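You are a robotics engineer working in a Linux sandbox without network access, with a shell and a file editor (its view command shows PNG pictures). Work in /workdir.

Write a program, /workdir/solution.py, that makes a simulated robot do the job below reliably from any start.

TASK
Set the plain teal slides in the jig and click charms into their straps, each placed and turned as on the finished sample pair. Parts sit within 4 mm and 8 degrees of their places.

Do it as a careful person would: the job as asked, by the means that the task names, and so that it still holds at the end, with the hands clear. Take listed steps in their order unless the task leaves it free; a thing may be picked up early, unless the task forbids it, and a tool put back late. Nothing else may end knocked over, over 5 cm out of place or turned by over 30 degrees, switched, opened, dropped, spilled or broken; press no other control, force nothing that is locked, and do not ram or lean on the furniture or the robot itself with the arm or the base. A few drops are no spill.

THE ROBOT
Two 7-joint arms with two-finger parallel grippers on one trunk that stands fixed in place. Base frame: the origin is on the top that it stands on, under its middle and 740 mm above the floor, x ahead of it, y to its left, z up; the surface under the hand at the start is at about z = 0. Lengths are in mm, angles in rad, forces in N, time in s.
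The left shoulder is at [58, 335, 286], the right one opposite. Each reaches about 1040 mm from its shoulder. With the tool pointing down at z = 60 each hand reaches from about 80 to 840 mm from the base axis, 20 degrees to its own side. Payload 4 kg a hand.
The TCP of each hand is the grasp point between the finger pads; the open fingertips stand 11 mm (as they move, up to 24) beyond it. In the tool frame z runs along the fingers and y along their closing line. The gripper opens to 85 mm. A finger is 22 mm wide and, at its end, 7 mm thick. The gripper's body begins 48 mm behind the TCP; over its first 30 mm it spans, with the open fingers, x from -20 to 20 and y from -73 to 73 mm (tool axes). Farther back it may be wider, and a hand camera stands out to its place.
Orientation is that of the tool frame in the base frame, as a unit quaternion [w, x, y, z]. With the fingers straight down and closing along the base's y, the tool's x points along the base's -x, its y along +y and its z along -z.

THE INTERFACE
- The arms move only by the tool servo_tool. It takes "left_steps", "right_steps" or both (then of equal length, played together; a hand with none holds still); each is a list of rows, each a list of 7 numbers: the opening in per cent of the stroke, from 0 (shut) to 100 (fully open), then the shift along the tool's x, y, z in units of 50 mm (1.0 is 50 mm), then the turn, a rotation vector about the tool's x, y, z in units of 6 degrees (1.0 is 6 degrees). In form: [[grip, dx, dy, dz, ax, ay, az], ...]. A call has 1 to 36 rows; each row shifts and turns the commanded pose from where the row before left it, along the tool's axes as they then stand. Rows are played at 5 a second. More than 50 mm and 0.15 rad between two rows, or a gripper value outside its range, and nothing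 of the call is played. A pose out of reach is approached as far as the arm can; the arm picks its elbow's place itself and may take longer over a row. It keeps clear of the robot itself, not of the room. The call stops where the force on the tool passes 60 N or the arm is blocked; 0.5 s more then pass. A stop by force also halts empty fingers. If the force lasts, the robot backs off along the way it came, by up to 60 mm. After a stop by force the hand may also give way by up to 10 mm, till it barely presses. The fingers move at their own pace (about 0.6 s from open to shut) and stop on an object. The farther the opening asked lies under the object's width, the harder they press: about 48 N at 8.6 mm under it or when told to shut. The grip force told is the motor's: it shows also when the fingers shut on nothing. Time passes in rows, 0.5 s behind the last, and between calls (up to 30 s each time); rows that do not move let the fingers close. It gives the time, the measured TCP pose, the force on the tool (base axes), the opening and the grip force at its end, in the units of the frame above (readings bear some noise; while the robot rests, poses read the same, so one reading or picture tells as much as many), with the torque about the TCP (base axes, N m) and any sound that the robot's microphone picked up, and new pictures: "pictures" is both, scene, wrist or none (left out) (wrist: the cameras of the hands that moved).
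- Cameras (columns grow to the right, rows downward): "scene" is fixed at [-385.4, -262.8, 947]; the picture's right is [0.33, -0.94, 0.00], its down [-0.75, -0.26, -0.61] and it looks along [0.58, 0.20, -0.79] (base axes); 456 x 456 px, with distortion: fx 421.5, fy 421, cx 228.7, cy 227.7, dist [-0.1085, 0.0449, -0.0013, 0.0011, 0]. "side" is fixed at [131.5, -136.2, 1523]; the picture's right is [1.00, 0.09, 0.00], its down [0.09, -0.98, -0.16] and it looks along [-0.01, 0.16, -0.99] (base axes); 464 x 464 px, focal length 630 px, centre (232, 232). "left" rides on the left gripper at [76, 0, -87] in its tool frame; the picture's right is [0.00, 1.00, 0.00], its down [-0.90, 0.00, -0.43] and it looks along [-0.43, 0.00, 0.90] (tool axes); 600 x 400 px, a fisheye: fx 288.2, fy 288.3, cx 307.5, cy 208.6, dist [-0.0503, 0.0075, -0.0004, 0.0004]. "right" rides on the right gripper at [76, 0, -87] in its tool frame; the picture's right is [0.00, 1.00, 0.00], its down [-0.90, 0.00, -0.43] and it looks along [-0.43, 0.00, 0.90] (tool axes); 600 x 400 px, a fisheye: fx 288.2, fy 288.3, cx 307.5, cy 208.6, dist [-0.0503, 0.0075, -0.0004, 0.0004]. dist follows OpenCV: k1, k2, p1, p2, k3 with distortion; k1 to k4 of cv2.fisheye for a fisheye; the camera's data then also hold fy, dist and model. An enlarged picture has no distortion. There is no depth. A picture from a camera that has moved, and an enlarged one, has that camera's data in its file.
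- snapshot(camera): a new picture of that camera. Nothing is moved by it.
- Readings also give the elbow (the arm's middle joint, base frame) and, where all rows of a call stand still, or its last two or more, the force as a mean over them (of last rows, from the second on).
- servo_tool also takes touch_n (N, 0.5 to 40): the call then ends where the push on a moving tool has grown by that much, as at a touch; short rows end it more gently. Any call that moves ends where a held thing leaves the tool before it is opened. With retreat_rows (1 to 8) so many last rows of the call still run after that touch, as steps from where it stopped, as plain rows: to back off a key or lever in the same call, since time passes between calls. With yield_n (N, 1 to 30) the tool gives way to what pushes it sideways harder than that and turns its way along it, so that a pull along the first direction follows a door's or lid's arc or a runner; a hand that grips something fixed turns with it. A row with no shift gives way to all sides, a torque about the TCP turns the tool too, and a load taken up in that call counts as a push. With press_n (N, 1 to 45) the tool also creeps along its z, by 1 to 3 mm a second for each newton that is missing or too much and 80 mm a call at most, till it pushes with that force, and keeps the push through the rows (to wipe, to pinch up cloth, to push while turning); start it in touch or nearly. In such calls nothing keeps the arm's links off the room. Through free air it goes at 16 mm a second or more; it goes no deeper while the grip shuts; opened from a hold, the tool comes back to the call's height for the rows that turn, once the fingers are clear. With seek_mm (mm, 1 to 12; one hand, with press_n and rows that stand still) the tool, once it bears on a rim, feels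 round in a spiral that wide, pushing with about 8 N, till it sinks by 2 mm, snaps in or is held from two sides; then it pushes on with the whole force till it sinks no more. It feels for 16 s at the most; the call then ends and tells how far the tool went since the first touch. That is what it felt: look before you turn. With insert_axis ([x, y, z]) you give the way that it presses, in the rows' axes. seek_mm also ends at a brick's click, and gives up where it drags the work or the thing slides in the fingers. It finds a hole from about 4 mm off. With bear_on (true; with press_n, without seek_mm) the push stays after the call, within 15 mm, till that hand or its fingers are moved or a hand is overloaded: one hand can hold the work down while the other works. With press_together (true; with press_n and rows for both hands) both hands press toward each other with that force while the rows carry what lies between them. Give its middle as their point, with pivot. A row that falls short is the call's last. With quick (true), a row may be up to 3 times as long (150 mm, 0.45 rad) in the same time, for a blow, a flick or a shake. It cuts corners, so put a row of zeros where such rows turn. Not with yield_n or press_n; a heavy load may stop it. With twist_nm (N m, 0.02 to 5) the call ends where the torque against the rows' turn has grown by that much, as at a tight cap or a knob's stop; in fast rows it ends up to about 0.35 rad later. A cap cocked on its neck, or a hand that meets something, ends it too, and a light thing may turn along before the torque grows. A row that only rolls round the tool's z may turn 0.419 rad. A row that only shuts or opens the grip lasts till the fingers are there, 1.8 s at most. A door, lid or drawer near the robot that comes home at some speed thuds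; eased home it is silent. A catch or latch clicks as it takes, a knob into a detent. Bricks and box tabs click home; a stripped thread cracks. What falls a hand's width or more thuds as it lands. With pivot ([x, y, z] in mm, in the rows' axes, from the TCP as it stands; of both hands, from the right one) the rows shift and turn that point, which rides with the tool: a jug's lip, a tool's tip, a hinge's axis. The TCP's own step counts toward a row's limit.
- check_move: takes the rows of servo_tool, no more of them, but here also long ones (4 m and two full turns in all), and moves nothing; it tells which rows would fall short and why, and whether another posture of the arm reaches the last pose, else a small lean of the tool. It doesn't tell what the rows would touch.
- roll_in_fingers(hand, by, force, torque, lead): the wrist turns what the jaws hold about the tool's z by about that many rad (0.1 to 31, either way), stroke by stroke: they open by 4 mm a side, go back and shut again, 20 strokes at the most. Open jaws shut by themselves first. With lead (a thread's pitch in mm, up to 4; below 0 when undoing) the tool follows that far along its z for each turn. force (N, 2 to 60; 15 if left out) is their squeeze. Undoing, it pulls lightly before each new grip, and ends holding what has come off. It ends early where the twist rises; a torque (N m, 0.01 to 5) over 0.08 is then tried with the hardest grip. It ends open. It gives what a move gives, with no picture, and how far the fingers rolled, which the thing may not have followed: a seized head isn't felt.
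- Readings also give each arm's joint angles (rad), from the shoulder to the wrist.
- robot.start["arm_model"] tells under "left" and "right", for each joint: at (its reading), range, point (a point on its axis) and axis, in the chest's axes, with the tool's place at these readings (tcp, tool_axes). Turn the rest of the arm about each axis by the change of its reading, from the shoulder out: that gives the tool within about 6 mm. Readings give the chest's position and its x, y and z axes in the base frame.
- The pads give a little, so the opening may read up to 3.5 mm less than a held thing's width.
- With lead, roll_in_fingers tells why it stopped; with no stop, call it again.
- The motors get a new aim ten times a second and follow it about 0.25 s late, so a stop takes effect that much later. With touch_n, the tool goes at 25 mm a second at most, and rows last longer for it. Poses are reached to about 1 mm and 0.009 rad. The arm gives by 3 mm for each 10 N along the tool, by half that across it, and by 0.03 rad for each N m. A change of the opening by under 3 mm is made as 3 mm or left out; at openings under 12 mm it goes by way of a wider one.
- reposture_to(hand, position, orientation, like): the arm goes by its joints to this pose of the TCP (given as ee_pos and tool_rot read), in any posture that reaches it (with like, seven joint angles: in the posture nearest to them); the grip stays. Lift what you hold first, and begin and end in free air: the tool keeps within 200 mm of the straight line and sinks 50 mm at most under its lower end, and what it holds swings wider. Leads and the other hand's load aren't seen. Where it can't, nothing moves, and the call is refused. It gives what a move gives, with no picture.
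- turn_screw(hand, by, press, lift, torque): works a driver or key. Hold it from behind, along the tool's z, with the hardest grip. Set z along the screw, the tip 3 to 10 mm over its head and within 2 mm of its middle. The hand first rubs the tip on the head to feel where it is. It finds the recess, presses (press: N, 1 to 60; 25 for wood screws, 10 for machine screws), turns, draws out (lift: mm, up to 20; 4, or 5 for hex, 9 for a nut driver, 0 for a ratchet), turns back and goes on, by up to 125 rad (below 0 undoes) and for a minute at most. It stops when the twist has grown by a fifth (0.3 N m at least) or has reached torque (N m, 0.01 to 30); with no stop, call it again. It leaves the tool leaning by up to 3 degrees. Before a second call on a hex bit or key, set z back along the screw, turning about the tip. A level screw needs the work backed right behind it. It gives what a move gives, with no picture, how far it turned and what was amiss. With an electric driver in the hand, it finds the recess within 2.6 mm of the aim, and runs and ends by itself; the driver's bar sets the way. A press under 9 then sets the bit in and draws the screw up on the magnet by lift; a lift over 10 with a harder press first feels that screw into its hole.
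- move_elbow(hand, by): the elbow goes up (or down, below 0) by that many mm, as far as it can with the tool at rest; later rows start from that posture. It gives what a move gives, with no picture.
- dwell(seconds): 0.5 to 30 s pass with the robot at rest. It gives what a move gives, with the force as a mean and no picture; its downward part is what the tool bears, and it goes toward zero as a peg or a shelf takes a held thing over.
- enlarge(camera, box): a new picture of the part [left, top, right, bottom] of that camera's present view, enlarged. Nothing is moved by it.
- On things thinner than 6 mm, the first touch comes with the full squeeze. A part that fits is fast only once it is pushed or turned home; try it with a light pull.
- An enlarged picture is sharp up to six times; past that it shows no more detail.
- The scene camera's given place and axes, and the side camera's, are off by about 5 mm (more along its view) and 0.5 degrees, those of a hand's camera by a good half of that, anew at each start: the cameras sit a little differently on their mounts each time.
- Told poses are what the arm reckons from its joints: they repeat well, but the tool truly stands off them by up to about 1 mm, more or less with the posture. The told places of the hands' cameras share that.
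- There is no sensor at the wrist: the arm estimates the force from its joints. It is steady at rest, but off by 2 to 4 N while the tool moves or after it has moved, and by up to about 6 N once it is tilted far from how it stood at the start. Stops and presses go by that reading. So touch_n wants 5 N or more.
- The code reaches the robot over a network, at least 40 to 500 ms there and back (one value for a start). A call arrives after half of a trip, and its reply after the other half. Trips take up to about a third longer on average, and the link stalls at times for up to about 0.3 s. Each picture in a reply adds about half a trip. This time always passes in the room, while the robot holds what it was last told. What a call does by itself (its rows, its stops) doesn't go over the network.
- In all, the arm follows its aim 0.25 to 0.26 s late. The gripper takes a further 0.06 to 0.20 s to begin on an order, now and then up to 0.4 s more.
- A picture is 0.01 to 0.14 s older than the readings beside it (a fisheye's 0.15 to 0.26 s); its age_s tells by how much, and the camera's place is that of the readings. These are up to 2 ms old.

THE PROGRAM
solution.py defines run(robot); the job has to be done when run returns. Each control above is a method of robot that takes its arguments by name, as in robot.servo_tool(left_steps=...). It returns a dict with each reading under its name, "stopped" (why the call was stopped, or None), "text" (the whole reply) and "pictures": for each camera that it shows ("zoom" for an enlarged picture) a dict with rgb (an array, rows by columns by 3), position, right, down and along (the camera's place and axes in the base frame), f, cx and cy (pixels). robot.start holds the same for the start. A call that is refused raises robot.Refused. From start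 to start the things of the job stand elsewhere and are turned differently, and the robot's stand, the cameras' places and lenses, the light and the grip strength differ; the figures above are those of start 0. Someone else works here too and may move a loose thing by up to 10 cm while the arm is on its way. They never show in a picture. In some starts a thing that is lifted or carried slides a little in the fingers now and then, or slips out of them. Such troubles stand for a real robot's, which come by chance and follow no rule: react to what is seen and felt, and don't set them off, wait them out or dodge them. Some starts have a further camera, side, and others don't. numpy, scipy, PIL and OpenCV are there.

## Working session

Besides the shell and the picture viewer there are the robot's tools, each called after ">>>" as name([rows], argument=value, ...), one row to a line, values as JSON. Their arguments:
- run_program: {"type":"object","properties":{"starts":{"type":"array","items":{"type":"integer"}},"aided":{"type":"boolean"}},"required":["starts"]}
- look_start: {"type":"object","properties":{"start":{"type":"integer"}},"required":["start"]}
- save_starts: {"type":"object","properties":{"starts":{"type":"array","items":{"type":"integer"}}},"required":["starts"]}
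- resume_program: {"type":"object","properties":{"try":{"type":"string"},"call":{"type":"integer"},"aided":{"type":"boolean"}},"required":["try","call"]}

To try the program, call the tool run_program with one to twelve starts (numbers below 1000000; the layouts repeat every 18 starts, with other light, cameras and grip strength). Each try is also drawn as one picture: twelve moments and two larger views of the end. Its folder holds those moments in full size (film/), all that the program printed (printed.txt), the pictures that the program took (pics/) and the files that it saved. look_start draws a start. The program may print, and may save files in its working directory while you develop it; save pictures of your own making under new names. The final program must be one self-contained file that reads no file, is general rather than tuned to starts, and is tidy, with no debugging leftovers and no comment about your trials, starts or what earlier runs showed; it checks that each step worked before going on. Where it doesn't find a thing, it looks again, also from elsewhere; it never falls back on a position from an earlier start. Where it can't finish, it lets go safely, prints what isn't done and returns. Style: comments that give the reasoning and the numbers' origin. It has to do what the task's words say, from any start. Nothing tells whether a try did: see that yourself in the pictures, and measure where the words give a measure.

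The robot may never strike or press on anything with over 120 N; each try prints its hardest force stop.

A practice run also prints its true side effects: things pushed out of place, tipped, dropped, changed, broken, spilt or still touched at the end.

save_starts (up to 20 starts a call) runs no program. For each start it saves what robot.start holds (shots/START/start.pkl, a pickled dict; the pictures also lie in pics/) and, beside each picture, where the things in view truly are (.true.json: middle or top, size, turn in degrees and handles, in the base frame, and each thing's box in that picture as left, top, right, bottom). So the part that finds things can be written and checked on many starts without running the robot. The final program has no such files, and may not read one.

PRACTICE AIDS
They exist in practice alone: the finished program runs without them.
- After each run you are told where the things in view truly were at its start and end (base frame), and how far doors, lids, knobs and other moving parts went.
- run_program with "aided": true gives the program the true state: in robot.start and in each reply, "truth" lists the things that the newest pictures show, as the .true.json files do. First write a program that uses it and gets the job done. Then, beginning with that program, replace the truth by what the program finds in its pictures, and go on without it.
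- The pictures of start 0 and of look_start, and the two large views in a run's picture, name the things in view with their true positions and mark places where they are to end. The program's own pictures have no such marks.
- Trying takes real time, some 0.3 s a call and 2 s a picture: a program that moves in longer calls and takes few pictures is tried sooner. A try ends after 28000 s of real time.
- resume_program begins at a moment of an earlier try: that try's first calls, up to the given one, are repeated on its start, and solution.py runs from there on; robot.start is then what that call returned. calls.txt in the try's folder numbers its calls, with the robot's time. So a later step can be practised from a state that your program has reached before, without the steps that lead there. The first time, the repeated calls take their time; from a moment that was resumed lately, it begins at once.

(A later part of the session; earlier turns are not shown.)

```bash
cd /workdir && cat dev/p4_motion.py dev/p5_things.py
```

```text
# ---------------------------------------------------------------------------------------------
# The room and the arms.  The robot keeps clear of itself but not of the room, and it falls short
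# without a word at a joint's limit, so every move is first tried on a model.
# ---------------------------------------------------------------------------------------------

class Trouble(Exception):
    """A step did not work."""


class Solid:
    """Something to keep clear of: a box in its own frame, unless distance is overridden."""

    def __init__(self, pose, low, high):
        self.pose, self.low, self.high = pose, np.array(low, float), np.array(high, float)

    def distance(self, points):
        return box_distance(points, self.low, self.high)

    def distance_to(self, points, far=60.0):
        """Distance of points in the base frame; more than far is not reckoned."""
        middle = carry(self.pose, (self.low + self.high)[None] / 2)
        near = np.all(np.abs(points - middle) < np.abs(rot(self.pose)) @ (self.high - self.low) / 2 + far, 1)
        d = np.full(len(points), float(far))
        if near.any():
            d[near] = self.distance((points[near] - pos(self.pose)) @ rot(self.pose))
        return np.minimum(d, far)


class Rod(Solid):
    """An upright or leaning cylinder between two points."""

    def __init__(self, start, end, radius):
        axis = np.subtract(end, start, dtype=float)
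        lean = turn(np.cross(EZ, axis) + 1e-6 * EX, np.arccos(unit(axis)[2]))
        super().__init__(pose_of(lean, start), (-radius, -radius, 0), (radius, radius, norm(axis)))

    def distance(self, points):
        radial = np.column_stack([norm(points[:, :2]), np.zeros(len(points)), points[:, 2]])
        return box_distance(radial, self.low, self.high)


class Room:
    """All that stands on the table, whose top is at z = 0.

    What has not been looked at may be in the way.  So the hands keep above other work, except among
    the things that were found and where the table was seen to be bare; and the arms keep inside a
    fence round those things, short of any wall.
    """

    OTHER_WORK = 100.0      # a little over the sign, the tallest thing of this job
    BORDER = 60.0           # room taken to be free round what was found
    CELL = 10               # mm a cell on the map of the free table
    CELLS = np.moveaxis(np.mgrid[-400:1000:CELL, -1000:1000:CELL, :1], 0, -1)[:, :, 0]

    def __init__(self):
        self.solids = [Rod((0, 0, 0), (0, 0, 48), 56), Rod((0, 0, 0), (0, 0, 105), 42),    # post,
                       Solid(np.eye(4), (-115, -32, 70), (78, 32, 107)),                   # bracket
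                       Rod((-6, 0, 100), (-144, 0, 731), 34)]                              # and mast
        self.found = np.array([[1e4, 1e4], [-1e4, -1e4]])       # low and high corner
        self.fence = np.array([[-300.0, -480], [640, 480]])     # the robot's own place
        self.free = np.zeros(self.CELLS.shape[:2], np.float32)  # how far each cell is inside the free table

    @staticmethod
    def widen(corners, points):
        corners[:] = (np.minimum(corners[0], points[:, :2].min(0) - Room.BORDER),
                      np.maximum(corners[1], points[:, :2].max(0) + Room.BORDER))

    def set_free(self, cells):
        self.free = self.CELL * cv2.distanceTransform(np.uint8(cells | (self.free > 0)), cv2.DIST_L2, 0)

    def add(self, solid):
        self.solids.append(solid)
        for corners in (self.found, self.fence):
            self.widen(corners, carry(solid.pose, grid(*zip(solid.low, solid.high))))
        self.set_free(box_distance(self.CELLS[..., :2], *self.found) < 0)
        return solid

    def distance(self, points, without=(), far=50.0):
        """Distance of points from the nearest solid."""
        flat = np.asfortranarray(points.reshape(-1, 3))
        d = [solid.distance_to(flat, far) for solid in self.solids if solid not in without]
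        return reduce(np.minimum, d).reshape(points.shape[:-1])

    def clearance(self, balls, without=(), enough=16.0):
        """The least room round each set of balls; a ball is [x, y, z, radius]."""
        x, y, z, radius = np.moveaxis(balls, -1, 0)
        (x0, y0), (x1, y1) = self.fence
        cell = np.moveaxis((balls[..., :2] - self.CELLS[0, 0, :2]) / self.CELL + 0.5, -1, 0).astype(int)
        free = self.free.take(np.ravel_multi_index(cell, self.free.shape, mode="clip"))
        other_work = np.where(free > 0, np.maximum(free, z - self.OTHER_WORK), z - self.OTHER_WORK)
        solids = self.distance(balls[..., :3], without, enough + radius.max())
        return (reduce(np.minimum, (z, x - x0, x1 - x, y - y0, y1 - y, other_work, solids)) - radius).min(-1)


def carry_balls(T, balls):
    points = carry(T, balls[:, :3])
    return np.concatenate([points, np.broadcast_to(balls[:, 3:], points.shape[:-1] + (1,))], -1)


def gripper_distance(points, gap):
    """Distance of points in a tool's frame from its hand."""
    return np.min([Rod((0, 0, -230), (0, 0, -102), 40).distance_to(points, 200)]
                  + [box_distance(points, *box) for box in gripper_boxes(gap)], 0)


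def euler_zyz(M):
    return (np.arctan2(M[:, 1, 2], M[:, 0, 2]), np.arccos(np.clip(M[:, 2, 2], -1, 1)),
            np.arctan2(M[:, 2, 1], -M[:, 2, 0]))


class Arm:
    """Kinematics of a ball-hinge-ball arm that points straight up when all joints read zero."""

    def __init__(self, model, chest):
        self.at = np.array(model["at"])
        self.low, self.high = np.transpose(model["range"])
        # Tighter limits keep the ball joints from winding up; a stretched elbow is weak and inexact.
        self.low[1:5], self.high[[2, 4]] = (0, -1.8, 0.3, -2.2), (1.8, 2.2)
        self.axis = unit(np.array(model["axis"]) @ rot(chest).T)
        self.point = carry(chest, np.array(model["point"]))
        axes = Rotation.from_matrix(np.transpose(model["tool_axes"])).as_matrix()
        self.tool = chest @ pose_of(axes, model["tcp"])
        tool, axis, point = (x[0] for x in self.forward(np.zeros((1, 7))))
        self.upright, self.sign = rot(tool), np.sign(axis[range(7), [2, 1, 2, 1, 2, 1, 2]])
        self.shoulder = np.r_[point[0, :2], point[1, 2]]
        self.upper, self.fore, self.wrist = np.diff([*point[1::2, 2], tool[2, 3]])

    def forward(self, q):
        """For rows of joint angles: the tool's pose, the joints' axes and points on these."""
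        R = turn(self.axis, q - self.at)
        T = pose_of(R, self.point - np.einsum("njab,jb->nja", R, self.point))
        for i in range(1, 7):
            T[:, i] = T[:, i - 1] @ T[:, i]
        axes, points = (np.einsum("njab,jb->nja", rot(T), v) for v in (self.axis, self.point))
        return T[:, 6] @ self.tool, axes, points + pos(T)

    def settle(self, q, goals, steps):
        """Goes to the goals by the least joint motion, as the robot does between two rows.

        Also returns whether they were reached.
        """
        for _ in range(steps):
            tool, axes, points = self.forward(q)
            error = np.hstack([(pos(goals) - pos(tool)) / 300, rotvec(rot(goals) @ np.swapaxes(rot(tool), 1, 2))])
            J = np.concatenate([np.cross(axes, pos(tool)[:, None] - points) / 300, axes], 2)
            damped = np.swapaxes(J, 1, 2) @ J + 1e-4 * np.eye(6)
            q = q + (J @ np.linalg.solve(damped, error[..., None]))[..., 0]
        return q, np.abs(error).max(1) < 3e-3

    def slack(self, q):
        """How far (rad) the joints are from their limits."""
        return np.minimum(q - self.low, self.high - q).min(1)

    def posture(self, goals, twist=0.0):
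        """Joint angles with the elbow at its highest place, and their slack.

        The wrist can make each turn in two ways.  It takes the one in which the forearm's twist is
        nearer to the given one.
        """
        span = pos(goals) - goals[:, :3, 2] * self.wrist - self.shoulder
        d, u = norm(span), unit(span)
        out = unit(EZ - u * u[:, 2:])
        a, b = self.upper, self.fore
        rise = np.arccos(np.clip((a * a + d * d - b * b) / (2 * a * d), -1, 0.999))[:, None]
        bend = np.arccos(np.clip((d * d - a * a - b * b) / (2 * a * b), -1, 0.999))
        z, y = u * np.cos(rise) + out * np.sin(rise), np.cross(out, u)
        upper = np.stack([np.cross(y, z), y, z], 2)
        wrist = np.swapaxes(upper @ turn(EY, bend), 1, 2) @ rot(goals) @ self.upright.T
        azimuth = np.arctan2(u[:, 1], u[:, 0])
        q = np.column_stack([azimuth, np.arccos(u[:, 2]) - rise[:, 0], 0 * d, bend, *euler_zyz(wrist)]) * self.sign
        q, reached = self.settle(q, goals, 4)
        both = wrap(np.array([q, q * (1, 1, 1, 1, 1, -1, 1) + (0, 0, 0, 0, np.pi, 0, np.pi)]))
        slack = np.where(reached, [self.slack(way) for way in both], -1)
        pick = (np.abs(both[..., 4] - twist) + 9 * (slack < 0)).argmin(0), np.arange(len(q))
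        return both[pick], slack[pick]

    def follow(self, q, path):
        """The present posture and those that the arm will take, as far as it can keep to a path."""
        postures, least = [q], min(0.03, self.slack(q[None])[0] - 0.005)
        for goal in path:
            q, reached = self.settle(postures[-1][None], goal[None], 4)
            if not reached[0] or self.slack(q)[0] < least:
                break
            postures.append(q[0])
        return np.array(postures)

    def joints(self, q):
        """Where the shoulder, elbow, wrist and flange are."""
        tool, axes, _ = self.forward(q)
        elbow = self.shoulder + axes[:, 2] * self.sign[2] * self.upper
        wrist, flange = (pos(tool) - tool[:, :3, 2] * back for back in (self.wrist, 190))
        return np.stack([np.broadcast_to(self.shoulder, elbow.shape), elbow, wrist, flange], 1)

    def links(self, q):
        """Balls that cover the arm down to its flange; the links are about 100 mm thick."""
        joints = self.joints(q)
        s = np.linspace(0, 1, 8)[:, None, None, None]
        centres = np.swapaxes(joints[:, :-1] * (1 - s) + joints[:, 1:] * s, 0, 1)
        radii = np.broadcast_to(np.array([[60], [52], [48]]), centres.shape[:-1] + (1,))
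        return np.concatenate([centres, radii], -1).reshape(len(q), -1, 4)


def between(start, goal, s):
    swing = from_rotvec(s * rotvec(rot(goal) @ rot(start).T))
    return pose_of(swing @ rot(start), pos(start) + s * (pos(goal) - pos(start)))


def straight(start, goal, step):
    """Poses along a straight line, one per row; rows may take 50 mm and 0.15 rad at the most."""
    off = inv(start) @ goal
    n = max(1, int(np.ceil(max(norm(pos(off)) / step, norm(rotvec(rot(off))) / 0.1))))
    return between(start, goal, np.arange(1, n + 1)[:, None] / n)


def spaced(poses, step, twist):
    """A curved path cut into even rows."""
    swing = norm(rotvec(rot(poses[1:]) @ rot(inv(poses[:-1]))))
    run = np.r_[0, np.cumsum(np.maximum(norm(np.diff(pos(poses), axis=0)) / step, swing / twist) + 1e-6)]
    s = np.linspace(0, run[-1], int(np.ceil(run[-1])) + 1)[1:]
    places = np.column_stack([np.interp(s, run, c) for c in pos(poses).T])
    return pose_of(Slerp(run, Rotation.from_matrix(rot(poses)))(s).as_matrix(), places)


class Link:
    """The robot, its newest readings, and the number of snaps that it has heard."""

    def __init__(self, robot):
        self.robot, self.state, self.snaps = robot, dict(robot.start), 0

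    def call(self, control, **arguments):
        try:
            reply = getattr(self.robot, control)(**arguments)
        except self.robot.Refused as refusal:
            raise Trouble(f"{control} was refused: {refusal}") from None
        self.state.update(reply)
        self.snaps += bool(re.search(r"heard:.*(snap|click)", reply["text"]))
        return reply


class Hand(Solid):
    """One arm with its gripper and camera."""

    def __init__(self, link, room, name):
        self.link, self.room, self.name = link, room, name
        start = link.state
        chest = pose_of(Rotation.from_matrix(np.transpose(start["chest axes"])).as_matrix(),
                        start["chest position"])
        self.arm = Arm(start["arm_model"][name], chest)
        # Parked, the arm stands tall with the hand hanging down, so that the other can pass under it.
        self.berths = np.array([(0, 0.25, 0, 0.6, 0, 1.8, roll) for roll in np.arange(-2, 2.1, 0.5)])
        shoulder, elbow = self.arm.joints(self.berths)[0, :2]
        self.stand = [Rod(shoulder * (1, 1, 0), shoulder + 45 * EZ, 47), Rod(shoulder, elbow, 60)]
        self.low, self.high = np.array([(-56, -76, -230), (98, 76, 25)])
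        self.aim, self.opening = self.pose, STROKE      # as last commanded
        self.load, self.grasp = None, None      # what it holds, and that thing's pose in the tool
        self.width = 0.0                        # of that thing, between the fingers
        self.lens = link.call("snapshot", camera=name)["pictures"][name]
        self.mount = inv(self.pose) @ camera_pose(self.lens)
        self.mount_error = np.eye(4)
        room.solids += [self, *self.stand]
        room.widen(room.fence, np.vstack([carry(self.pose, gripper_skin(STROKE)[:, :3]),
                                          *(self.arm.joints(self.q[None])[0] + y * EY for y in (-30, 30))]))

    def read(self, what):
        return np.array(self.link.state[f"{self.name}_{what}"], float)

    @property
    def pose(self):
        return pose_of(Rotation.from_quat(np.roll(self.read("tool_rot"), -1)).as_matrix(),
                       self.read("ee_pos"))

    @property
    def q(self):
        return self.read("joint angles")

    @property
    def gap(self):
        return float(self.read("finger_gap"))

    def distance(self, points):
        return gripper_distance(points, self.gap)

    def distance_to(self, points, far=60.0):
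        balls = self.arm.links(self.q[None])[0]
        return np.minimum(super().distance_to(points, far), (cdist(points, balls[:, :3]) - balls[:, 3]).min(1))

    # ---- trying a move on the model

    def clearance(self, poses, without=()):
        """Room round the hand and its load at each of these poses."""
        balls = gripper_skin(round(self.gap))
        if self.load and self.load not in without:
            balls = np.vstack([balls, at_height(carry(self.grasp, self.load.skin), 0)])
        return self.room.clearance(carry_balls(poses, balls), (self, self.load, *without))

    def arm_clearance(self, postures, without=()):
        return self.room.clearance(self.arm.links(postures), (self, *self.stand, self.load, *without))

    def postures(self, goals, without=()):
        """For each goal the arm's posture, and its slack; that is -1 if the arm has no room."""
        q, slack = self.arm.posture(goals)
        return q, np.where(self.arm_clearance(q, without) > 10, slack, -1)

    def rows(self, path):
        """A path as rows for servo_tool: steps from the commanded pose, in the tool's own axes."""
        poses = np.concatenate([[self.aim], path])
< truncated lines 308-340 >
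...self.clearance(spaced(poses, 20, 0.1)).min() > margin:
                    yield spaced(poses, 40, 0.125)

    def leg(self, goal):
        """A whole path to a pose, or else the part of one that gets the joints nearest; or None."""
        parts, (posture,) = [], self.arm.posture(goal[None], self.q[4] / 2)[0]
        for path in self.routes(goal, posture):
            postures = self.foresee(path)
            if len(postures) == len(path) and self.allowed(path):
                return path
            if n := len(postures) * 2 // 3:
                parts.append((norm(postures[n - 1] - posture), path[:n]))
        for left, part in sorted(parts, key=lambda item: item[0])[:4]:
            if left < norm(self.q - posture) - 0.15 and self.allowed(part):
                return part
        return None

    # ---- moving

    def play(self, path, rest=0, **options):
        """Takes the tool through poses, one per row, and returns why it stopped, if it did.

        Rows count from the commanded pose, which isn't told.  The tool comes to rest about half
        a millimetre beside it, differently each time, so one reading corrects it only in part.
        """
        rows = self.rows([*path, *[path[-1]] * rest])
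        for first in range(0, len(rows), 36):
            steps = {f"{self.name}_steps": rows[first:first + 36]}
            stopped = self.link.call("servo_tool", **steps, **options)["stopped"]
            if stopped:
                break
        if stopped or "press_n" in options or self.error(path[-1]) > 3:
            self.aim = self.pose
        elif not np.allclose(path[-1], self.aim):
            self.aim = between(path[-1], self.pose, 0.3)
        if self.load:
            self.load.pose = self.pose @ self.grasp
        if stopped and "left the tool" in stopped:
            self.load = None
            raise Trouble(f"something slipped out of the {self.name} hand")
        return stopped

    def error(self, goal):
        """How far off a pose the tool is, in mm; a turn counts as at 50 mm from its axis."""
        off = inv(goal) @ self.pose
        return max(norm(pos(off)), 50 * norm(rotvec(rot(off))))

    def go_straight(self, goal, step=20.0):
        """A short move through free air."""
        stopped = self.play(straight(self.aim, goal, step), rest=1)
        if stopped or self.error(goal) > 3:
            raise Trouble(f"the {self.name} hand fell short ({stopped})")

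    def feel_to(self, goal):
        """A slow move that ends at a touch; returns how far short of the goal that was.

        8 N is twice the error of the force reading on the move.
        """
        self.play(straight(self.aim, goal, 3), rest=1, touch_n=8)
        return self.error(goal)

    def set_opening(self, opening):
        self.opening = float(np.clip(opening, 0, STROKE))
        self.play(self.aim[None], rest=3)

    def let_go(self, opening):
        self.load = None
        self.set_opening(opening)

    def raise_elbow(self):
        """Turning the tool makes the elbow drift aside; this brings it back on top."""
        top = self.arm.posture(self.pose[None])[0]
        drop = np.diff(self.arm.joints(np.vstack([self.q, top]))[:, 1, 2])[0]
        if drop > 8 and self.arm_clearance(top)[0] > 0:
            self.link.call("move_elbow", hand=self.name, by=float(drop))
            self.aim = self.pose

    def head_for(self, goal):
        """Goes to a pose, in several legs if the elbow would drift into something; False if stuck."""
        for _ in range(4):
            if (path := self.leg(goal)) is None:
                break
            stopped = self.play(path, rest=1)
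            if stopped or self.error(path[-1]) > 6:
                raise Trouble(f"the {self.name} hand did not get there ({stopped})")
            self.raise_elbow()
            if np.allclose(path[-1], goal, atol=0.01):
                return True
        return False

    def travel(self, goal):
        """Goes to a pose in free air; if need be, by way of an easy posture over the table."""
        (posture,), (slack,) = self.arm.posture(goal[None])
        if slack < 0.035 or self.arm_clearance(posture[None])[0] < 5:
            raise Trouble(f"the {self.name} hand can't reach a pose")
        if self.head_for(goal):
            return
        for roll in (self.q[6], (self.q[6] + posture[6]) / 2, posture[6]):
            easy = (np.clip((self.q[0] + posture[0]) / 2, 0.2, 0.9), 0.4, 0, 1.8, 0, 0.95, np.clip(roll, -2.3, 2.3))
            if self.head_for(self.arm.forward(np.array([easy]))[0][0]) and self.head_for(goal):
                return
        raise Trouble(f"the {self.name} hand finds no way")

    @property
    def parked(self):
        return norm(pos(self.pose) - pos(self.arm.forward(self.berths)[0][0])) < 20

    def unwind(self, posture):
        """An arm may start with its shoulder turned over, which only a move by the joints undoes."""
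        way = np.linspace(self.q, posture, 20)
        tools = self.arm.forward(way)[0]
        if min(self.clearance(tools).min(), self.arm_clearance(way).min()) > 5:
            self.link.call("reposture_to", hand=self.name, position=pos(tools[-1]).tolist(), like=posture.tolist(),
                           orientation=np.roll(Rotation.from_matrix(rot(tools[-1])).as_quat(), 1).tolist())
            self.aim = self.pose

    def park(self):
        cost = np.abs(self.berths[:, 6] - self.q[6]) + 0.9 * np.abs(self.berths[:, 6])
        for posture in self.berths[np.argsort(cost)[:4]]:
            with suppress(Trouble):
                if self.q[1] < 0:
                    self.unwind(posture)
                if not self.parked:
                    self.travel(self.arm.forward(posture[None])[0][0])

    # ---- seeing

    def enlarge(self, point, radius):
        """An enlarged picture of a ball that is given in the tool frame."""
        local = carry(inv(self.mount), point[None])[0]
        angle = np.arctan2(norm(local[:2]), local[2])
        bent = angle * np.polyval([*self.lens["dist"][::-1], 1], angle ** 2)
        centre = unit(local[:2]) * bent * self.lens["f"] + (self.lens["cx"], self.lens["cy"])
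        half = max(8, self.lens["f"] * np.arctan(radius / norm(local)))
        size = np.array(self.lens["rgb"].shape[1::-1])
        box = np.r_[np.clip(centre - half, 0, size - 16), np.clip(centre + half, 16, size)]
        return self.link.call("enlarge", camera=self.name,
                              box=[int(x) for x in box])["pictures"]["zoom"]

    def look(self, point, radius):
        picture = self.enlarge(carry(inv(self.pose), point[None])[0], radius)
        return View(picture, camera_pose(picture) @ self.mount_error)

    def viewpoints(self, point, radius, distance, others=()):
        """Tool poses that show a ball from that distance, the handiest first.

        They look from at least 27 degrees beside the other views, and keep the hand above whatever
        has not been found yet.  The fingers begin 14 degrees
        under the picture's middle, and the picture ends 36 degrees above it.
        """
        half = deg(np.arctan(radius / distance))
        offs = rad([-10] if half > 15 else [half - 31, -8, 16 - half])
        rays = turn(EX, -offs) @ EZ @ rot(self.mount).T
        leans = [np.eye(3)] + [turn((*axis, 0), rad(lean)) for lean in (20, 40) for axis in circle(1, n=8)]
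        yaws = turn(EZ, yaw_of(self.pose @ pose_of(DOWN)) + np.arange(12) * np.pi / 6)
        R = np.repeat((np.array(leans)[:, None] @ yaws @ DOWN).reshape(-1, 3, 3), len(rays), 0)
        sight = (R @ np.resize(rays, (len(R), 3))[..., None])[..., 0]
        poses = pose_of(R, point - sight * distance - R @ pos(self.mount))
        q, slack = self.postures(poses)
        cost = np.where(slack > 0.2, 0.5 * np.abs(q - self.q).sum(1) + 3 * np.arccos(-sight[:, 2]), np.inf)
        cost[carry(poses, gripper_boxes(STROKE)[:, 1])[..., 2].min(1) < Room.OTHER_WORK] = np.inf
        for view in others:
            cost[sight @ unit(point - view.eye) > np.cos(rad(27))] = np.inf
        for i in np.argsort(cost)[:np.isfinite(cost).sum()]:
            line = point - sight[i] * np.arange(radius + 20, distance, 12.0)[:, None]
            skin = carry_balls(poses[i], gripper_skin(STROKE))
            if (self.room.distance(line, (self,)).min() > 12 and self.clearance(poses[i]) > 13
                    and skin[:, 2].min() > Room.OTHER_WORK):
                yield poses[i]

    def inspect(self, point, radius, distance, others=()):
        """Goes where a ball can be seen, and takes an enlarged picture of it."""
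        if self.opening < STROKE and not self.load:
            self.set_opening(STROKE)
        for farther in (1, 1.35):
            for pose in islice(self.viewpoints(point, radius, distance * farther, others), 3):
                with suppress(Trouble):
                    self.travel(pose)
                    return self.look(point, radius)
        raise Trouble(f"the {self.name} hand finds no place to look from")

    def calibrate(self):
        """Finds where the camera really sits; at their stop the pads' distance is known best."""
        if self.gap < STROKE - 1:
            self.set_opening(STROKE)
        picture = self.enlarge(np.array([5, 0, -6.0]), 56)
        error, share = mount_error(View(picture, inv(self.pose) @ camera_pose(picture)), STROKE)
        if share > 0.85:
            self.mount_error = error
        return share > 0.85


# ---------------------------------------------------------------------------------------------
# The things of the job: their bulk, and the edges that they show
# ---------------------------------------------------------------------------------------------

MAT = 3.0       # thickness of the mat under the sample pair


def rectangle(x, y):
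    return np.array([(x, y), (-x, y), (-x, -y), (x, -y)])


def rings(centres, radius):
    return edges_of([at_height(circle(radius), 0) + centre for centre in centres], 0.8)


class Charm(Solid):
    def __init__(self, shape, pose):
        super().__init__(pose, (-13, -13, -PEG), (13, 13, HEAD + EMBLEM))
        self.shape, self.skin = shape, shape.skin
        self.distance, self.edges = shape.distance, shape.edges
        self.name = f"{shape.name} charm"


class Slide(Solid):
    FEET = {1: "LEFT", -1: "RIGHT"}     # by side: the sign of y in the jig's frame
    FOOTBED, LIP = 21.0, 28.0

    def __init__(self, pose, side=1):
        super().__init__(pose, (-108, -44, 0), (108, 44, STRAP_TOP))
        self.side, self.name = side, f"{self.FEET[side].lower()} slide"
        self.squash = 1.0       # a grip shortens it by this factor, about the strap's middle
        self.sole, heading = along(FOOT.border(SOLE) * (1, side), 3)
        self.outward = unit(heading[:, ::-1] * (side, -side))
        self.skin = np.vstack([at_height(self.sole[::4], z) for z in (0, self.LIP)])
        self.strap = np.vstack([rings(HOLES, HOLE_RADIUS),
                                edges_of([at_height([(x, -28), (x, 28)], STRAP_TOP)
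                                          for x in STRAP_ENDS], 2, closed=False)])

    def distance(self, points):
        inward = FOOT.distance(points[:, :2] * (1, self.side)) - SOLE
        top = np.where(inward < -12, self.FOOTBED, self.LIP)
        strap = box_distance(points, (STRAP_ENDS[0], -44, 0), (STRAP_ENDS[1], 44, STRAP_TOP))
        return np.minimum(np.maximum(inward, points[:, 2] - top), strap)

    def edges(self, view, pose):
        """The sole's outline is its rounded lip, or its foot where the wall faces the camera."""
        eye = carry(inv(pose), view.eye[None])[0]
        facing = np.sum(self.outward * (eye[:2] - self.sole), 1) > 0
        sole = np.column_stack([self.sole, np.where(facing, 5, 23),
                                at_height(self.outward[:, ::-1] * (-1, 1), 0)])
        x_at_strap = sole[:, 0] + (eye[0] - sole[:, 0]) * (STRAP_TOP - sole[:, 2]) / (eye[2] - sole[:, 2])
        spans = np.sort([sole[:, 0], x_at_strap], 0)
        e = np.vstack([self.strap, sole[(spans[1] < STRAP_ENDS[0] - 5) | (spans[0] > STRAP_ENDS[1] + 5)]])
        e[:, 0] += (1 - self.squash) * (np.mean(STRAP_ENDS) - e[:, 0])
        return e

    def read_foot(self, view):
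        """The side, from the word printed across the heel (32 by 8 mm); None if there is none."""
        place = at_height(grid(np.arange(-74, -91, -0.25), np.arange(21, -21, -0.25)), self.FOOTBED)
        ink = -view.colours(carry(self.pose, place).reshape(68, -1, 3))[..., 1]
        ink -= cv2.GaussianBlur(ink, (0, 0), 10)

        def likeness(word):
            letters = cv2.putText(np.zeros((120, 400), np.uint8), word, (10, 90), 0, 3, 255, 11)
            x, y, w, h = cv2.boundingRect(letters)
            letters = cv2.resize(letters[y:y + h, x:x + w], (128, 32), interpolation=cv2.INTER_AREA)
            return cv2.matchTemplate(ink, letters.astype(np.float32), cv2.TM_CCOEFF_NORMED).max()

        # The right word gives about 0.8, the other one less than 0.3.
        return next((side for side, word in self.FEET.items() if likeness(word) > 0.55), None)


class Jig(Solid):
    """A 9 mm board with a 5 mm rim round each pocket; x towards the toes."""

    TOP, RIM_TOP, RIM_WIDTH, POCKET = 9.0, 14.0, 7.0, 53.0

    def __init__(self, pose):
        super().__init__(pose, (-122, -120, 0), (122, 120, self.RIM_TOP))

    def rims(self, level):
        return [at_height((FOOT.border(level) + (0, self.POCKET)) * (1, side), self.RIM_TOP - 1)
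                for side in Slide.FEET]

    def edges(self, *_):
        """The edges are bevelled, so they show a little inside the bulk."""
        return edges_of([at_height(rectangle(121.3, 119.3), self.TOP), *self.rims(-0.7), *self.rims(-7.3)], 4)

    def pocket(self, side):
        return self.pose @ shift(0, side * self.POCKET, self.TOP)

    def distance(self, points):
        xy = np.column_stack([points[:, 0], np.abs(points[:, 1]) - self.POCKET])
        rim = np.abs(FOOT.distance(xy) + self.RIM_WIDTH / 2) - self.RIM_WIDTH / 2
        return np.minimum(box_distance(points, self.low, (*self.high[:2], self.TOP)),
                          np.maximum(rim, points[:, 2] - self.RIM_TOP))


class Rack(Solid):
    """A block with ten holes, in which a charm stands upright."""

    TOP = 14.0
    HOLES = at_height(grid(np.arange(-100, 101, 50), (-25, 25)), TOP)

    def __init__(self, pose):
        super().__init__(pose, (-128, -55, 0), (128, 55, self.TOP))

    def edges(self, *_):
        return np.vstack([edges_of([at_height(rectangle(*self.high[:2]), self.TOP)], 4),
                          rings(self.HOLES, 3.6)])


class Sign(Solid):
    """A tent card.  Only its red word stands out, so this covers it facing either way."""

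    def __init__(self, pose):
        super().__init__(pose, (-86, -52, 0), (86, 52, 95))

    def distance(self, points):
        slope = 0.94 * (np.abs(points[:, 1]) - self.high[1]) + 0.34 * points[:, 2]
        return np.maximum(super().distance(points), slope)
```

```bash
cd /workdir && sed -n 300,345p dev/p4_motion.py
```

```text
    def postures(self, goals, without=()):
        """For each goal the arm's posture, and its slack; that is -1 if the arm has no room."""
        q, slack = self.arm.posture(goals)
        return q, np.where(self.arm_clearance(q, without) > 10, slack, -1)

    def rows(self, path):
        """A path as rows for servo_tool: steps from the commanded pose, in the tool's own axes."""
        poses = np.concatenate([[self.aim], path])
        steps = inv(poses[:-1]) @ poses[1:]
        return np.column_stack([np.full(len(path), 100 * self.opening / STROKE),
                                pos(steps) / 50, deg(rotvec(rot(steps))) / 6]).tolist()

    def foresee(self, path):
        """The postures on a path, as far as the arm can follow it clear of the room."""
        postures = self.arm.follow(self.q, path)
        room = self.arm_clearance(postures)
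        return postures[1:np.argmax(np.r_[room < min(0, room[0] - 1), True])]

    def allowed(self, path):
        """Whether the robot itself finds nothing against a path."""
        rows = self.rows(path[::-(len(path) // 36 + 1)][::-1])
        return "fall short" not in self.link.call("check_move", **{f"{self.name}_steps": rows})["text"]

    def routes(self, goal, posture):
        """Paths to a pose on which the hand and its load stay clear, the lowest first.

        The tool turns as it would if the joints went evenly to the given posture, so that none
        of them is asked to pass its limit.  Near either end it may follow its own axis.
        """
        start, s = self.aim, np.linspace(0, 1, 21)[:, None]
        swing = self.arm.forward(self.q + s * (posture - self.q))[0]
        swing[0], swing[-1] = start, goal
        margin = min(12, self.clearance(np.array([start, goal])).min() - 1)
        for back, floor in product((0, 70), (0, 60, 90, 130, 180, 260, 340)):
            ends = swing @ shift(0, 0, -back)
            for places in (pos(ends[0]) + s * (pos(ends[-1]) - pos(ends[0])), pos(ends)):
                if 0 < floor < places[:, 2].min():
                    continue
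                lifted = pose_of(rot(swing), np.maximum(places, (-np.inf, -np.inf, floor)))
                poses = np.concatenate([[start, ends[0]], lifted, [ends[-1], goal]])
                if self.clearance(spaced(poses, 20, 0.1)).min() > margin:
                    yield spaced(poses, 40, 0.125)

    def leg(self, goal):
        """A whole path to a pose, or else the part of one that gets the joints nearest; or None."""
        parts, (posture,) = [], self.arm.posture(goal[None], self.q[4] / 2)[0]
```

```bash
cd /workdir && cat dev/p6_survey.py dev/p7_plan.py
```

```text
# ---------------------------------------------------------------------------------------------
# Finding things.  Colour and size suggest a place; a close look then has to confirm it.
# ---------------------------------------------------------------------------------------------

FINE, COARSE = 2, 4     # mm a cell, on the maps for charms and for larger things


def colour(hue=(-60, 300), saturation=(0, 1), brightness=(0.3, 9)):
    """A test for a range of colours, as View.hsv gives them."""
    return lambda *hsv: np.all([(low <= c) & (c <= high) for c, (low, high)
                                in zip(hsv, (hue, saturation, brightness))], 0)


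TABLE = colour(saturation=(0, 0.25), brightness=(0.55, 9))


def flower_like(hue, saturation, brightness):
    """A flower has just the table's colour.  Its yellow eye tells it best; else the shadow round it."""
    def around(image, radius):
        return np.array([np.roll(image, by, (0, 1)) for by in np.round(circle(radius / FINE, n=12)).astype(int)])

    white = TABLE(hue, saturation, brightness)
    eye = colour((20, 55), (0.5, 1), (0.45, 9))(hue, saturation, brightness) & (around(white, 7.5).mean(0) > 0.9)
    shadow = around(cv2.erode(brightness, np.ones((3, 3))), 12)
    depth = np.minimum(np.median(around(brightness, 6), 0) - np.sort(shadow, 0)[-3],
                       np.median(around(brightness, 20) - shadow, 0))
    shaded = np.clip(depth / 0.15, 0, 0.85) * (cv2.blur(np.float32(saturation < 0.25), (7, 7)) > 0.9)
    return cv2.dilate(np.maximum(eye, shaded * (around(white, 6).mean(0) > 0.9)), np.ones((5, 5)))


# How a thing looks from above: the colour, size and height of what stands out, the score that
# it usually gets, and how far that part is at least from any other thing.
Cue = namedtuple("Cue", "name test size z usual room")
CUES = {cue.name: cue for cue in (
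    Cue("jig", colour((25, 46), (0.22, 0.56)), (244, 240), Jig.TOP, 0.75, 40),
    Cue("rack", colour(saturation=(0, 0.3), brightness=(0.22, 0.6)), (256, 110), Rack.TOP, 0.9, 40),
    Cue("slide", colour((150, 200), (0.28, 1)), (216, 84), 30, 0.65, 25),
    Cue("sign", colour((-25, 15), (0.15, 1), (0.4, 9)), (124, 24), 68, 0.58, 40),
    Cue("heart", colour((-12, 9), (0.58, 1), (0.42, 9)), (16, 16), 10, 0.55, 3),
    Cue("flower", flower_like, (10, 10), 12, 1.0, 3),
    Cue("star", colour((36, 60), (0.56, 1)), (16, 16), 10, 0.4, 3),
    Cue("fish", colour((10, 29), (0.58, 1)), (14, 14), 10, 0.7, 3))}


@lru_cache(maxsize=None)
def matches(view, cue):
    """Rows [x, y, z, yaw, score], the best first.

    The score is the share of the cue's colour inside its size, less the share round it.
    """
    cell = FINE if cue.name in SHAPES else COARSE
    xs, ys = np.arange(-100, 900, cell), np.arange(-900, 900, cell)
    places = at_height(grid(xs, ys), cue.z)
    mask = cue.test(*view.hsv(places.reshape(len(xs), -1, 3))).astype(np.float32)
    half = np.array(cue.size) / 2
    n = int((norm(half) + 12) / cell)
    offsets = grid(*[np.arange(-n, n + 1) * cell] * 2)
    yaws, scores = rad(np.arange(0, 180, 6) if cell == COARSE else [0]), []
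    for yaw in yaws:
        d = box_distance(offsets @ turn(EZ, yaw)[:2, :2], -half, half).reshape(2 * n + 1, -1)
        inside, around = d <= 0, (d > 3) & (d < 12)
        scores.append(cv2.filter2D(mask, -1, inside / inside.sum() - around / around.sum()).ravel())
    rows = np.column_stack([places, yaws[np.argmax(scores, 0)], np.max(scores, 0) / cue.usual])
    rows = rows[rows[:, 4] > 0.25]
    return rows[np.argsort(-rows[:, 4])[:3000]]


class Missing(Trouble):
    """A thing was looked for everywhere in vain."""


class Survey:
    """Looks for things with the hand cameras, and enters them in the room."""

    # Looks that together cover what the hands can reach; each shows 400 mm of the table.
    TILES = at_height(grid((110, 400, 690), np.arange(-600, 601, 300)), 0)

    def __init__(self, room, hands):
        self.room, self.hands = room, hands
        self.bases = []     # things that a charm may lie on; the jig comes first
        self.start_afresh()

    def start_afresh(self):
        """Once a thing has moved, the old pictures mislead."""
        self.views, self.refuted, self.tiles = [], {}, {}
        matches.cache_clear()

    def make_way(self, hand):
        for other in self.hands:
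            if other is not hand and not other.load:
                other.park()

    def look(self, point, radius, distance, count=1, others=()):
        """Pictures of a ball from as many directions, by the hand that has it easier."""
        def effort(hand):
            return abs(norm((point - hand.arm.shoulder)[:2]) - 400) + 120 * hand.parked

        for hand in sorted(self.hands, key=effort):
            with suppress(Trouble):
                self.make_way(hand)
                views = []
                for _ in range(count):
                    views.append(hand.inspect(point, radius, distance, [*others, *views]))
                return views
        raise Trouble("neither hand can look at a place")

    def scan(self, point, radius, distance, others=()):
        """A wide look that is kept for the search.  It also shows where the table is bare."""
        view, = self.look(point, radius, distance, others=others)
        self.views.append(view)
        self.room.set_free(TABLE(*view.hsv(Room.CELLS)))
        return view

    def unexplained(self, view, cue, rows):
        """The matches that no known thing accounts for, and their lines of sight from the top down."""
        sight = (view.eye - rows[:, :3]) / (view.eye[2] - cue.z)
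        rays = rows[:, None, :3] + sight[:, None] * (np.arange(100, 9, -5) - cue.z)[:, None]
        bases = self.bases if cue.name in SHAPES else self.bases[:1] if cue.name == "slide" else ()
        free = self.room.distance(rays, (*self.hands, *bases)).min(1) > cue.room if len(rows) else []
        return rows[free], rays[free]

    def suggest(self, cue, least, near, reach):
        """The best match in any view that is still open, as a point and a yaw; or None."""
        best, score = None, least
        for view in self.views:
            rows = matches(view, cue)
            rows = rows[(rows[:, 4] > score) & (norm(rows[:, :2] - near[:2]) < reach)]
            for point in self.refuted.setdefault(cue, []):
                rows = rows[norm(rows[:, :2] - point[:2]) > max(14, cue.size[0] / 2)]
            rows, rays = self.unexplained(view, cue, rows)
            if len(rows):
                point, (yaw, score) = rows[0, :3], rows[0, 3:]
                for base in self.bases if cue.name in SHAPES else ():   # it may lie on one of these
                    if (d := base.distance_to(rays[0])).min() < 1:
                        point = max(point, rays[0, np.argmax(d < 7)], key=lambda p: p[2])
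                best = point, yaw
        return best

    def find(self, name, confirm, near):
        """Looks about until confirm(point, yaw) accepts a suggestion, and returns what that gives.

        It takes the nearest tiles one by one, less choosy with each, and then the first of them
        again from other directions.
        """
        cue, order = CUES[name], np.argsort(norm(self.TILES - near))
        for step, tile in enumerate([*order[:9], *order[:4], None]):
            for _ in range(2 if step < 3 else 1):
                if spot := self.suggest(cue, max(0.35, 0.75 - 0.08 * step), near, 470 + 20 * step):
                    with suppress(Trouble):
                        return confirm(*spot)
                    self.refuted[cue].append(spot[0])
            if step == 8:
                self.refuted[cue] = []
            taken = self.tiles.setdefault(tile, [])
            if tile is not None and len(taken) <= step // 9:
                with suppress(Trouble):
                    taken.append(self.scan(self.TILES[tile], 200, 450, taken))
        raise Missing(f"no {name} is to be seen")

    def closer(self, name, point, others=()):
        """A close look at a large thing, and the best match in it."""
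        cue = CUES[name]
        radius = max(140, norm(np.array(cue.size)) / 2 + 25)
        view = self.scan(point, radius, 2.2 * radius, others)
        rows = matches(view, cue)
        rows, _ = self.unexplained(view, cue, rows[norm(rows[:, :2] - point[:2]) < cue.size[0] / 2])
        if not len(rows):
            raise Trouble(f"no {name} there")
        return view, rows[0]

    def fit_flat(self, name, edges, point, others=()):
        """The poses in which a large thing may stand there, on the table or on the jig."""
        view, match = self.closer(name, point, others)
        on_jig = name == "slide" and self.bases[0].distance_to(match[None, :3] * (1, 1, 0)) < 1
        return view, search_flat(edges, view, match[:3], Jig.TOP if on_jig else 0)

    def jig_at(self, point, _):
        """Other work has a jig too, but this one's rims are white."""
        jig = Jig(np.eye(4))
        view, ((jig.pose, share), *_) = self.fit_flat("jig", jig.edges, point)
        _, saturation, brightness = view.hsv(carry(jig.pose, np.array(jig.rims(-jig.RIM_WIDTH / 2))))
        if share < 0.6 or np.median(saturation) > 0.25 or np.median(brightness) < 0.55:
            raise Trouble("not the jig")
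        self.bases.append(jig)
        return self.room.add(jig)

    def rack_at(self, point, _):
        rack = Rack(np.eye(4))
        view, ((rack.pose, share), *_) = self.fit_flat("rack", rack.edges, point)
        if share < 0.5 or not view.shows(carry(rack.pose, rack.edges()[:, :3])).all():
            raise Trouble("not the rack")
        heads = carry(rack.pose, rack.HOLES + HEAD * EZ)[:, None] + at_height(circle(6), 0)
        _, saturation, brightness = view.hsv(heads)
        rack.taken = np.mean((saturation > 0.35) | (brightness > 0.75), 1) > 0.4
        self.bases.append(rack)
        return self.room.add(rack)

    def slide_at(self, point, _):
        """A slide is known by the word on its heel; a finished one has charms over its holes."""
        views = []
        for _ in range(2):      # a steep look may hide the word behind the strap or the lip
            view, fits = self.fit_flat("slide", Slide(np.eye(4)).edges, point, views)
            views.append(view)
            for pose, _ in fits:
                if side := Slide(pose).read_foot(view):
                    slide = Slide(pose, side)
                    heads = carry(pose, HOLES + HEAD * EZ)[:, None] + at_height(circle(6), 0)
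                    slide.finished = np.mean(CUES["slide"].test(*view.hsv(heads))) < 0.4
                    return self.room.add(slide)
        raise Trouble("not a slide")

    def sign_at(self, point, _):
        """The red word has to be on white, and to show at the same place from two directions."""
        view, first = self.closer("sign", point)
        _, second = self.closer("sign", first[:3], [view])
        sign = Sign(flat_pose(*(first[:2] + second[:2]) / 2, 0, first[3]))
        _, saturation, _ = view.hsv(carry(sign.pose, at_height(along(rectangle(72, 20), 4)[0], first[2]))[None])
        note("sign", first, second, np.median(saturation))
        if norm(first[:2] - second[:2]) > 15 or np.median(saturation) > 0.2:
            raise Trouble("not the sign")
        return self.room.add(sign)

    def may_rest(self, shape, pose):
        """Whether a charm could be there: on something, and not in the table or in another charm."""
        skin, others = carry(pose, shape.skin), (*self.hands, *self.bases)
        return (skin[:, 2].min() > -2.5 and min(skin[:, 2].min(), self.room.distance(skin).min()) < 2.5
                and self.room.distance(carry(pose, MIDDLE[None]), others) > 2)

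    def charm_at(self, shape, point):
        """Two close views give a charm's pose; colour puts its middle up to 12 mm off."""
        views, fits = self.look(point, 32, 225, 2), [(None, 0)]
        for centre in point + at_height([(0, 0), *circle(9, n=5)], 0):
            fits += [fit for fit in search_charm(shape, views, centre) if self.may_rest(shape, fit[0])]
            pose, share = max(fits, key=lambda fit: fit[1])
            if share > 0.75:
                break
        note("charm", shape.name, point, round(share, 2), *(() if pose is None else (pos(pose), pose[:3, 2])))
        if share < 0.5:     # chance gives up to 0.4
            raise Trouble(f"no {shape.name} there")
        return self.room.add(Charm(shape, pose))

    def look_at_strap(self, slide):
        return self.look(carry(slide.pose, HOLES).mean(0), 46, 200, 2)

    def read_sample(self, sample):
        """For each hole: the charm's shape, and its pose on the slide."""
        views, charms = self.look_at_strap(sample), []
        for point in carry(sample.pose, HOLES + MIDDLE + MAT * EZ):
            share, charm = max(((share, Charm(shape, pose)) for shape in SHAPES.values()
                                for pose, share in search_charm(shape, views, point, upright=True)),
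                               key=lambda fit: fit[0])
            note("sample", charm, round(share, 2), pos(charm.pose), deg(yaw_of(charm.pose)).round(1))
            if share < 0.5:
                raise Trouble("a charm on the sample can't be made out")
            charms.append(charm)
        # The row of its charms tells the slide's turn better than its outline does.
        places = np.array([pos(self.room.add(charm).pose) for charm in charms])
        (xx, xy), (yx, yy) = (HOLES - HOLES.mean(0)).T[:2] @ places[:, :2]
        yaw = np.arctan2(xy - yx, xx + yy)
        return [(charm.shape, flat_pose(*hole, yaw_of(charm.pose) - yaw)) for charm, hole in zip(charms, HOLES)]


# ---------------------------------------------------------------------------------------------
# Planning how to hold a charm
# ---------------------------------------------------------------------------------------------

SPARE = 7.0         # the fingers open this much wider than what they take
STANDOFF = 32.0     # from this far back the camera sees a charm between the fingertips
FLIPS = np.array([np.eye(4), flat_pose(0, 0, 0, np.pi)])    # the camera on either side

# A way to move a thing: the tool's pose in the thing's frame, the thing's width there and how much
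# less the fingers may shut to, and the thing's poses on the way.
Hold = namedtuple("Hold", "score hand pose width give places")


@lru_cache(maxsize=None)
def finger_skin(width):
    """Balls of no size on the space that the fingers sweep when they close on that width."""
    boxes = gripper_boxes(width)[:4] + np.array([[[0, 0, 0], [0, SPARE / 2, 0]],
                                                 [[0, -SPARE / 2, 0], [0, 0, 0]]] * 2)
    return at_height(np.vstack([box_skin(*box, 4.5) for box in boxes]), 0)


class Grip:
    """One way of taking a charm, with all the places that the pads may have on it.

    R is the tool's attitude in the charm's frame.  contacts are the lines that the pads touch,
    each that long.  margin tells for each pose how far it may be off: 2 mm of every line must be
    well inside the pad, whose tip is rounded over its last millimetre.
    """

    PLACES = grid(np.arange(-10.0, 11), np.arange(0.0, 13))     # across the pad, and from its tip

    def __init__(self, R, width, contacts, length, flaw=0.0, give=3.5):
        centre = contacts.mean((0, 1))
        across, depth = self.PLACES.T[:, :, None, None]
        x, _, z = np.moveaxis((contacts - centre) @ R, -1, 0)
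        inside = np.minimum(PAD_HALF - np.abs(x + across), depth - z - 1)
        self.margin = np.clip(inside / 2.5, 0, 1).mean(-1).min(-1) * length - 2
        offsets = np.column_stack([self.PLACES[:, 0], 0 * self.margin, fingertip(width) - self.PLACES[:, 1]])
        self.poses = pose_of(R, centre - offsets @ R.T)
        self.R, self.width, self.flaw, self.give = R, width, flaw, give


def rolled(closing, rolls):
    """Tool attitudes that close along a line in the head's plane; roll 0 faces the charm."""
    return turn(closing, rad(rolls)) @ np.column_stack([np.cross(closing, -EZ), closing, -EZ])


def head_grips(shape, most_roll):
    for angle, half in shape.grips.items():
        closing, across = turn(EZ, rad(angle)).T[:2]
        u, v = shape.rim @ closing[:2], shape.rim @ across[:2]
        touched = min((v[u > u.max() - 0.1], v[u < u.min() + 0.1]), key=np.ptp)
        centre = closing * (u.max() + u.min()) / 2 + across * (touched.max() + touched.min()) / 2
        contacts = np.array([np.linspace(0, HEAD * EZ, 12) + centre + s * half * across for s in (-1, 1)])
        for R in rolled(closing, np.arange(-most_roll, most_roll + 1, 15)):
            yield Grip(R, np.ptp(u), contacts, HEAD, flaw=0.5 * (half == 0))


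def peg_grips(pose):
    """Grips that leave the head free for the other hand; one closing line is level."""
    level = unit(np.cross(rot(pose)[2], EZ) + 1e-3 * EX)
    contacts = np.linspace(0, (2 - PEG) * EZ, 12)[None]
    for closing in turn(EZ, rad(np.arange(0, 180, 15))) @ level:
        for R in rolled(closing, [90, 105, 120, 135, 150, -90, -105, -120, -135, -150]):
            grip = Grip(R, 2 * PEG_RADIUS, contacts, PEG - 1.5)
            pads = grid(*gripper_boxes(grip.width)[0].T)
            grip.margin = np.minimum(grip.margin, -carry(grip.poses, pads)[..., 2].max(1))
            yield grip


def pinches(charm):
    """Grips from above on whatever sticks out, good enough to carry a charm out of a corner.

    The farther the two touched points are out of line, the more it will turn as the pads shut.
    """
    for R in rot(charm.pose).T @ turn(EZ, rad(np.arange(0, 180, 10))) @ DOWN:
        across, closing, down = R.T
        u = (charm.skin - MIDDLE) @ closing
        skew = np.cross(charm.skin[u > u.max() - 0.4].mean(0) - charm.skin[u < u.min() + 0.4].mean(0), closing)
        contacts = MIDDLE + closing * (u.max() + u.min()) / 2 + circle(4, n=12) @ np.array([across, down])
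        for lean in turn(closing, rad([0, 20, -20, 40, -40])):
            yield Grip(lean @ R, np.ptp(u), contacts[None], 5, flaw=norm(skew) / 8, give=np.ptp(u) - 4)


class Planner:
    """Finds holds that leave room for the fingers and that an arm can reach."""

    LEAST = 0.5     # mm of margin: the tool comes to rest about this far off its aim
    AMPLE = 2.0     # more margin than this gains nothing

    def __init__(self, room, hands):
        self.room, self.hands = room, hands
        self.rng, self.whim = np.random.default_rng(0), 0.0    # after a failure, choices vary

    def margins(self, grip, place, margin, without):
        """The margins that are left when the charm is at that place."""
        left = np.full(len(margin), -1.0)
        kept = np.flatnonzero(margin > self.LEAST)
        if (rot(place) @ grip.R)[2, 2] < -0.6:      # leaning farther, the hand meets the table
            skin = finger_skin(round(grip.width))
            for balls in (skin[skin[:, 2] == skin[:, 2].max()][::5], skin):     # few points first
                if len(kept):
                    free = self.room.clearance(carry_balls(place @ grip.poses[kept], balls), without, self.AMPLE)
                    kept, free = kept[free > self.LEAST], free[free > self.LEAST]
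            if len(kept):
                left[kept] = np.minimum(margin[kept], free)
        return left

    def holds(self, charm, grips, *stops):
        """Holds that suit one of the places at each stop, the best first."""
        without, found = (charm, *self.hands), []
        for grip in grips:
            ways = [(grip.margin, ())]
            for stop in stops:
                ways = [(self.margins(grip, place, margin, without), (*places, place))
                        for margin, places in ways for place in stop]
                ways = [way for way in ways if way[0].max() > self.LEAST]
            for (margin, places), flip in product(ways, FLIPS):
                i = np.argmax(np.minimum(margin, self.AMPLE) + 0.1 * grip.margin
                              - 0.02 * np.abs(grip.PLACES[:, 0]))
                score = min(margin[i], self.AMPLE) - grip.flaw
                found.append(Hold(score, None, grip.poses[i] @ flip, grip.width, grip.give, places))
        return self.feasible(found, charm)

    def feasible(self, found, thing):
        """Those holds that have room and are in reach, each with its hand; the best first."""
        roomy, ways_in, holds = [], [], []
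        for hold in found:
            tools = np.array(hold.places) @ hold.pose
            way_in = np.concatenate([tools, tools @ shift(0, 0, -STANDOFF)])
            skin = carry_balls(way_in, gripper_skin(round(hold.width + SPARE)))
            if self.room.clearance(skin, (thing, *self.hands), 1.0).min() > 0:
                lean = np.arccos(np.clip(-tools[:, 2, 2], -1, 1)).sum()
                roomy.append(hold._replace(score=hold.score - 0.7 * lean))
                ways_in.append(way_in)
        for hand in self.hands if roomy else ():
            q, slack = hand.postures(np.concatenate(ways_in), self.hands)
            q, slack = q.reshape(len(roomy), -1, 7), slack.reshape(len(roomy), -1).min(1)
            cost = (2.5 * np.maximum(0.4 - slack, 0) + 0.02 * np.abs(q[:, 0] - hand.q).sum(1)
                    + 0.03 * np.ptp(q, axis=1).sum(1) + self.whim * self.rng.random(len(roomy)))
            holds += [hold._replace(score=hold.score - c, hand=hand)
                      for hold, c, free in zip(roomy, cost, slack) if free > 0.08]
        return sorted(holds, key=lambda hold: -hold.score)

    def meeting(self, charm, give, take):
        """A pose of the charm at which two hands can hold it at once, or None.

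        The hands lean evenly from both sides, low over the table, so that a drop does no harm.
        """
        skins = [gripper_skin(round(hold.width + SPARE)) for hold in (give, take)]
        way_in = inv(give.pose) @ take.pose @ shift(0, 0, 1) @ pose_of(p=np.outer((0, 0.5, 1), -STANDOFF * EZ))
        points = carry(way_in, skins[1][:, :3]).reshape(-1, 3)
        if np.min(gripper_distance(points, give.width + SPARE) - 3 * np.tile(skins[1][:, 3], 3)) < 0.5:
            return None
        down = unit(give.pose[:3, 2] + take.pose[:3, 2])
        upright = turn(np.cross(down, -EZ) + 1e-6 * EX, np.arccos(-down[2]))
        spots = grid(np.arange(200, 560, 80), np.arange(-480, 481, 80), (60, 110))
        below = self.room.clearance(at_height(spots * (1, 1, 0) + 70 * EZ, 0)[:, None], (charm, *self.hands), 50.0)
        spots = spots[below > 45]
        poses = pose_of((turn(EZ, np.arange(12) * np.pi / 6) @ upright)[:, None], spots).reshape(-1, 4, 4)
        cost, links = pos(poses)[:, 2] / 100 + self.whim * self.rng.random(len(poses)), []
        for hold in (give, take):
            q, slack = hold.hand.arm.posture(poses @ hold.pose)
            cost += np.where(slack > 0.15, 2 * np.maximum(0.6 - slack, 0), np.inf)
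            links.append(hold.hand.arm.links(q))
        a, b = links[0][:, :, None], links[1][:, None]
        cost[(norm(a[..., :3] - b[..., :3]) - a[..., 3] - b[..., 3]).min((1, 2)) < 60] = np.inf
        for i in np.argsort(cost)[:min(40, np.isfinite(cost).sum())]:
            if all(self.room.clearance(carry_balls(poses[i] @ hold.pose, skin), (charm, *self.hands)) > 15
                   and self.room.clearance(arm[i], (charm, *hold.hand.stand, *self.hands)) > 15
                   for hold, skin, arm in zip((give, take), skins, links)):
                return poses[i]
        return None

    def handover(self, charm, goals):
        """One hand's hold on the peg, the other's on the head, and where they meet; or None."""
        gives = self.holds(charm, peg_grips(charm.pose), [charm.pose])
        takes = self.holds(charm, head_grips(charm.shape, 0), goals) if gives else []
        pairs = [(give, take) for give in gives for take in takes if give.hand is not take.hand]
        for give, take in sorted(pairs, key=lambda pair: -pair[0].score - pair[1].score)[:60]:
            meeting = self.meeting(charm, give, take)
            if meeting is not None:
                return give, take, meeting
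        return None
```

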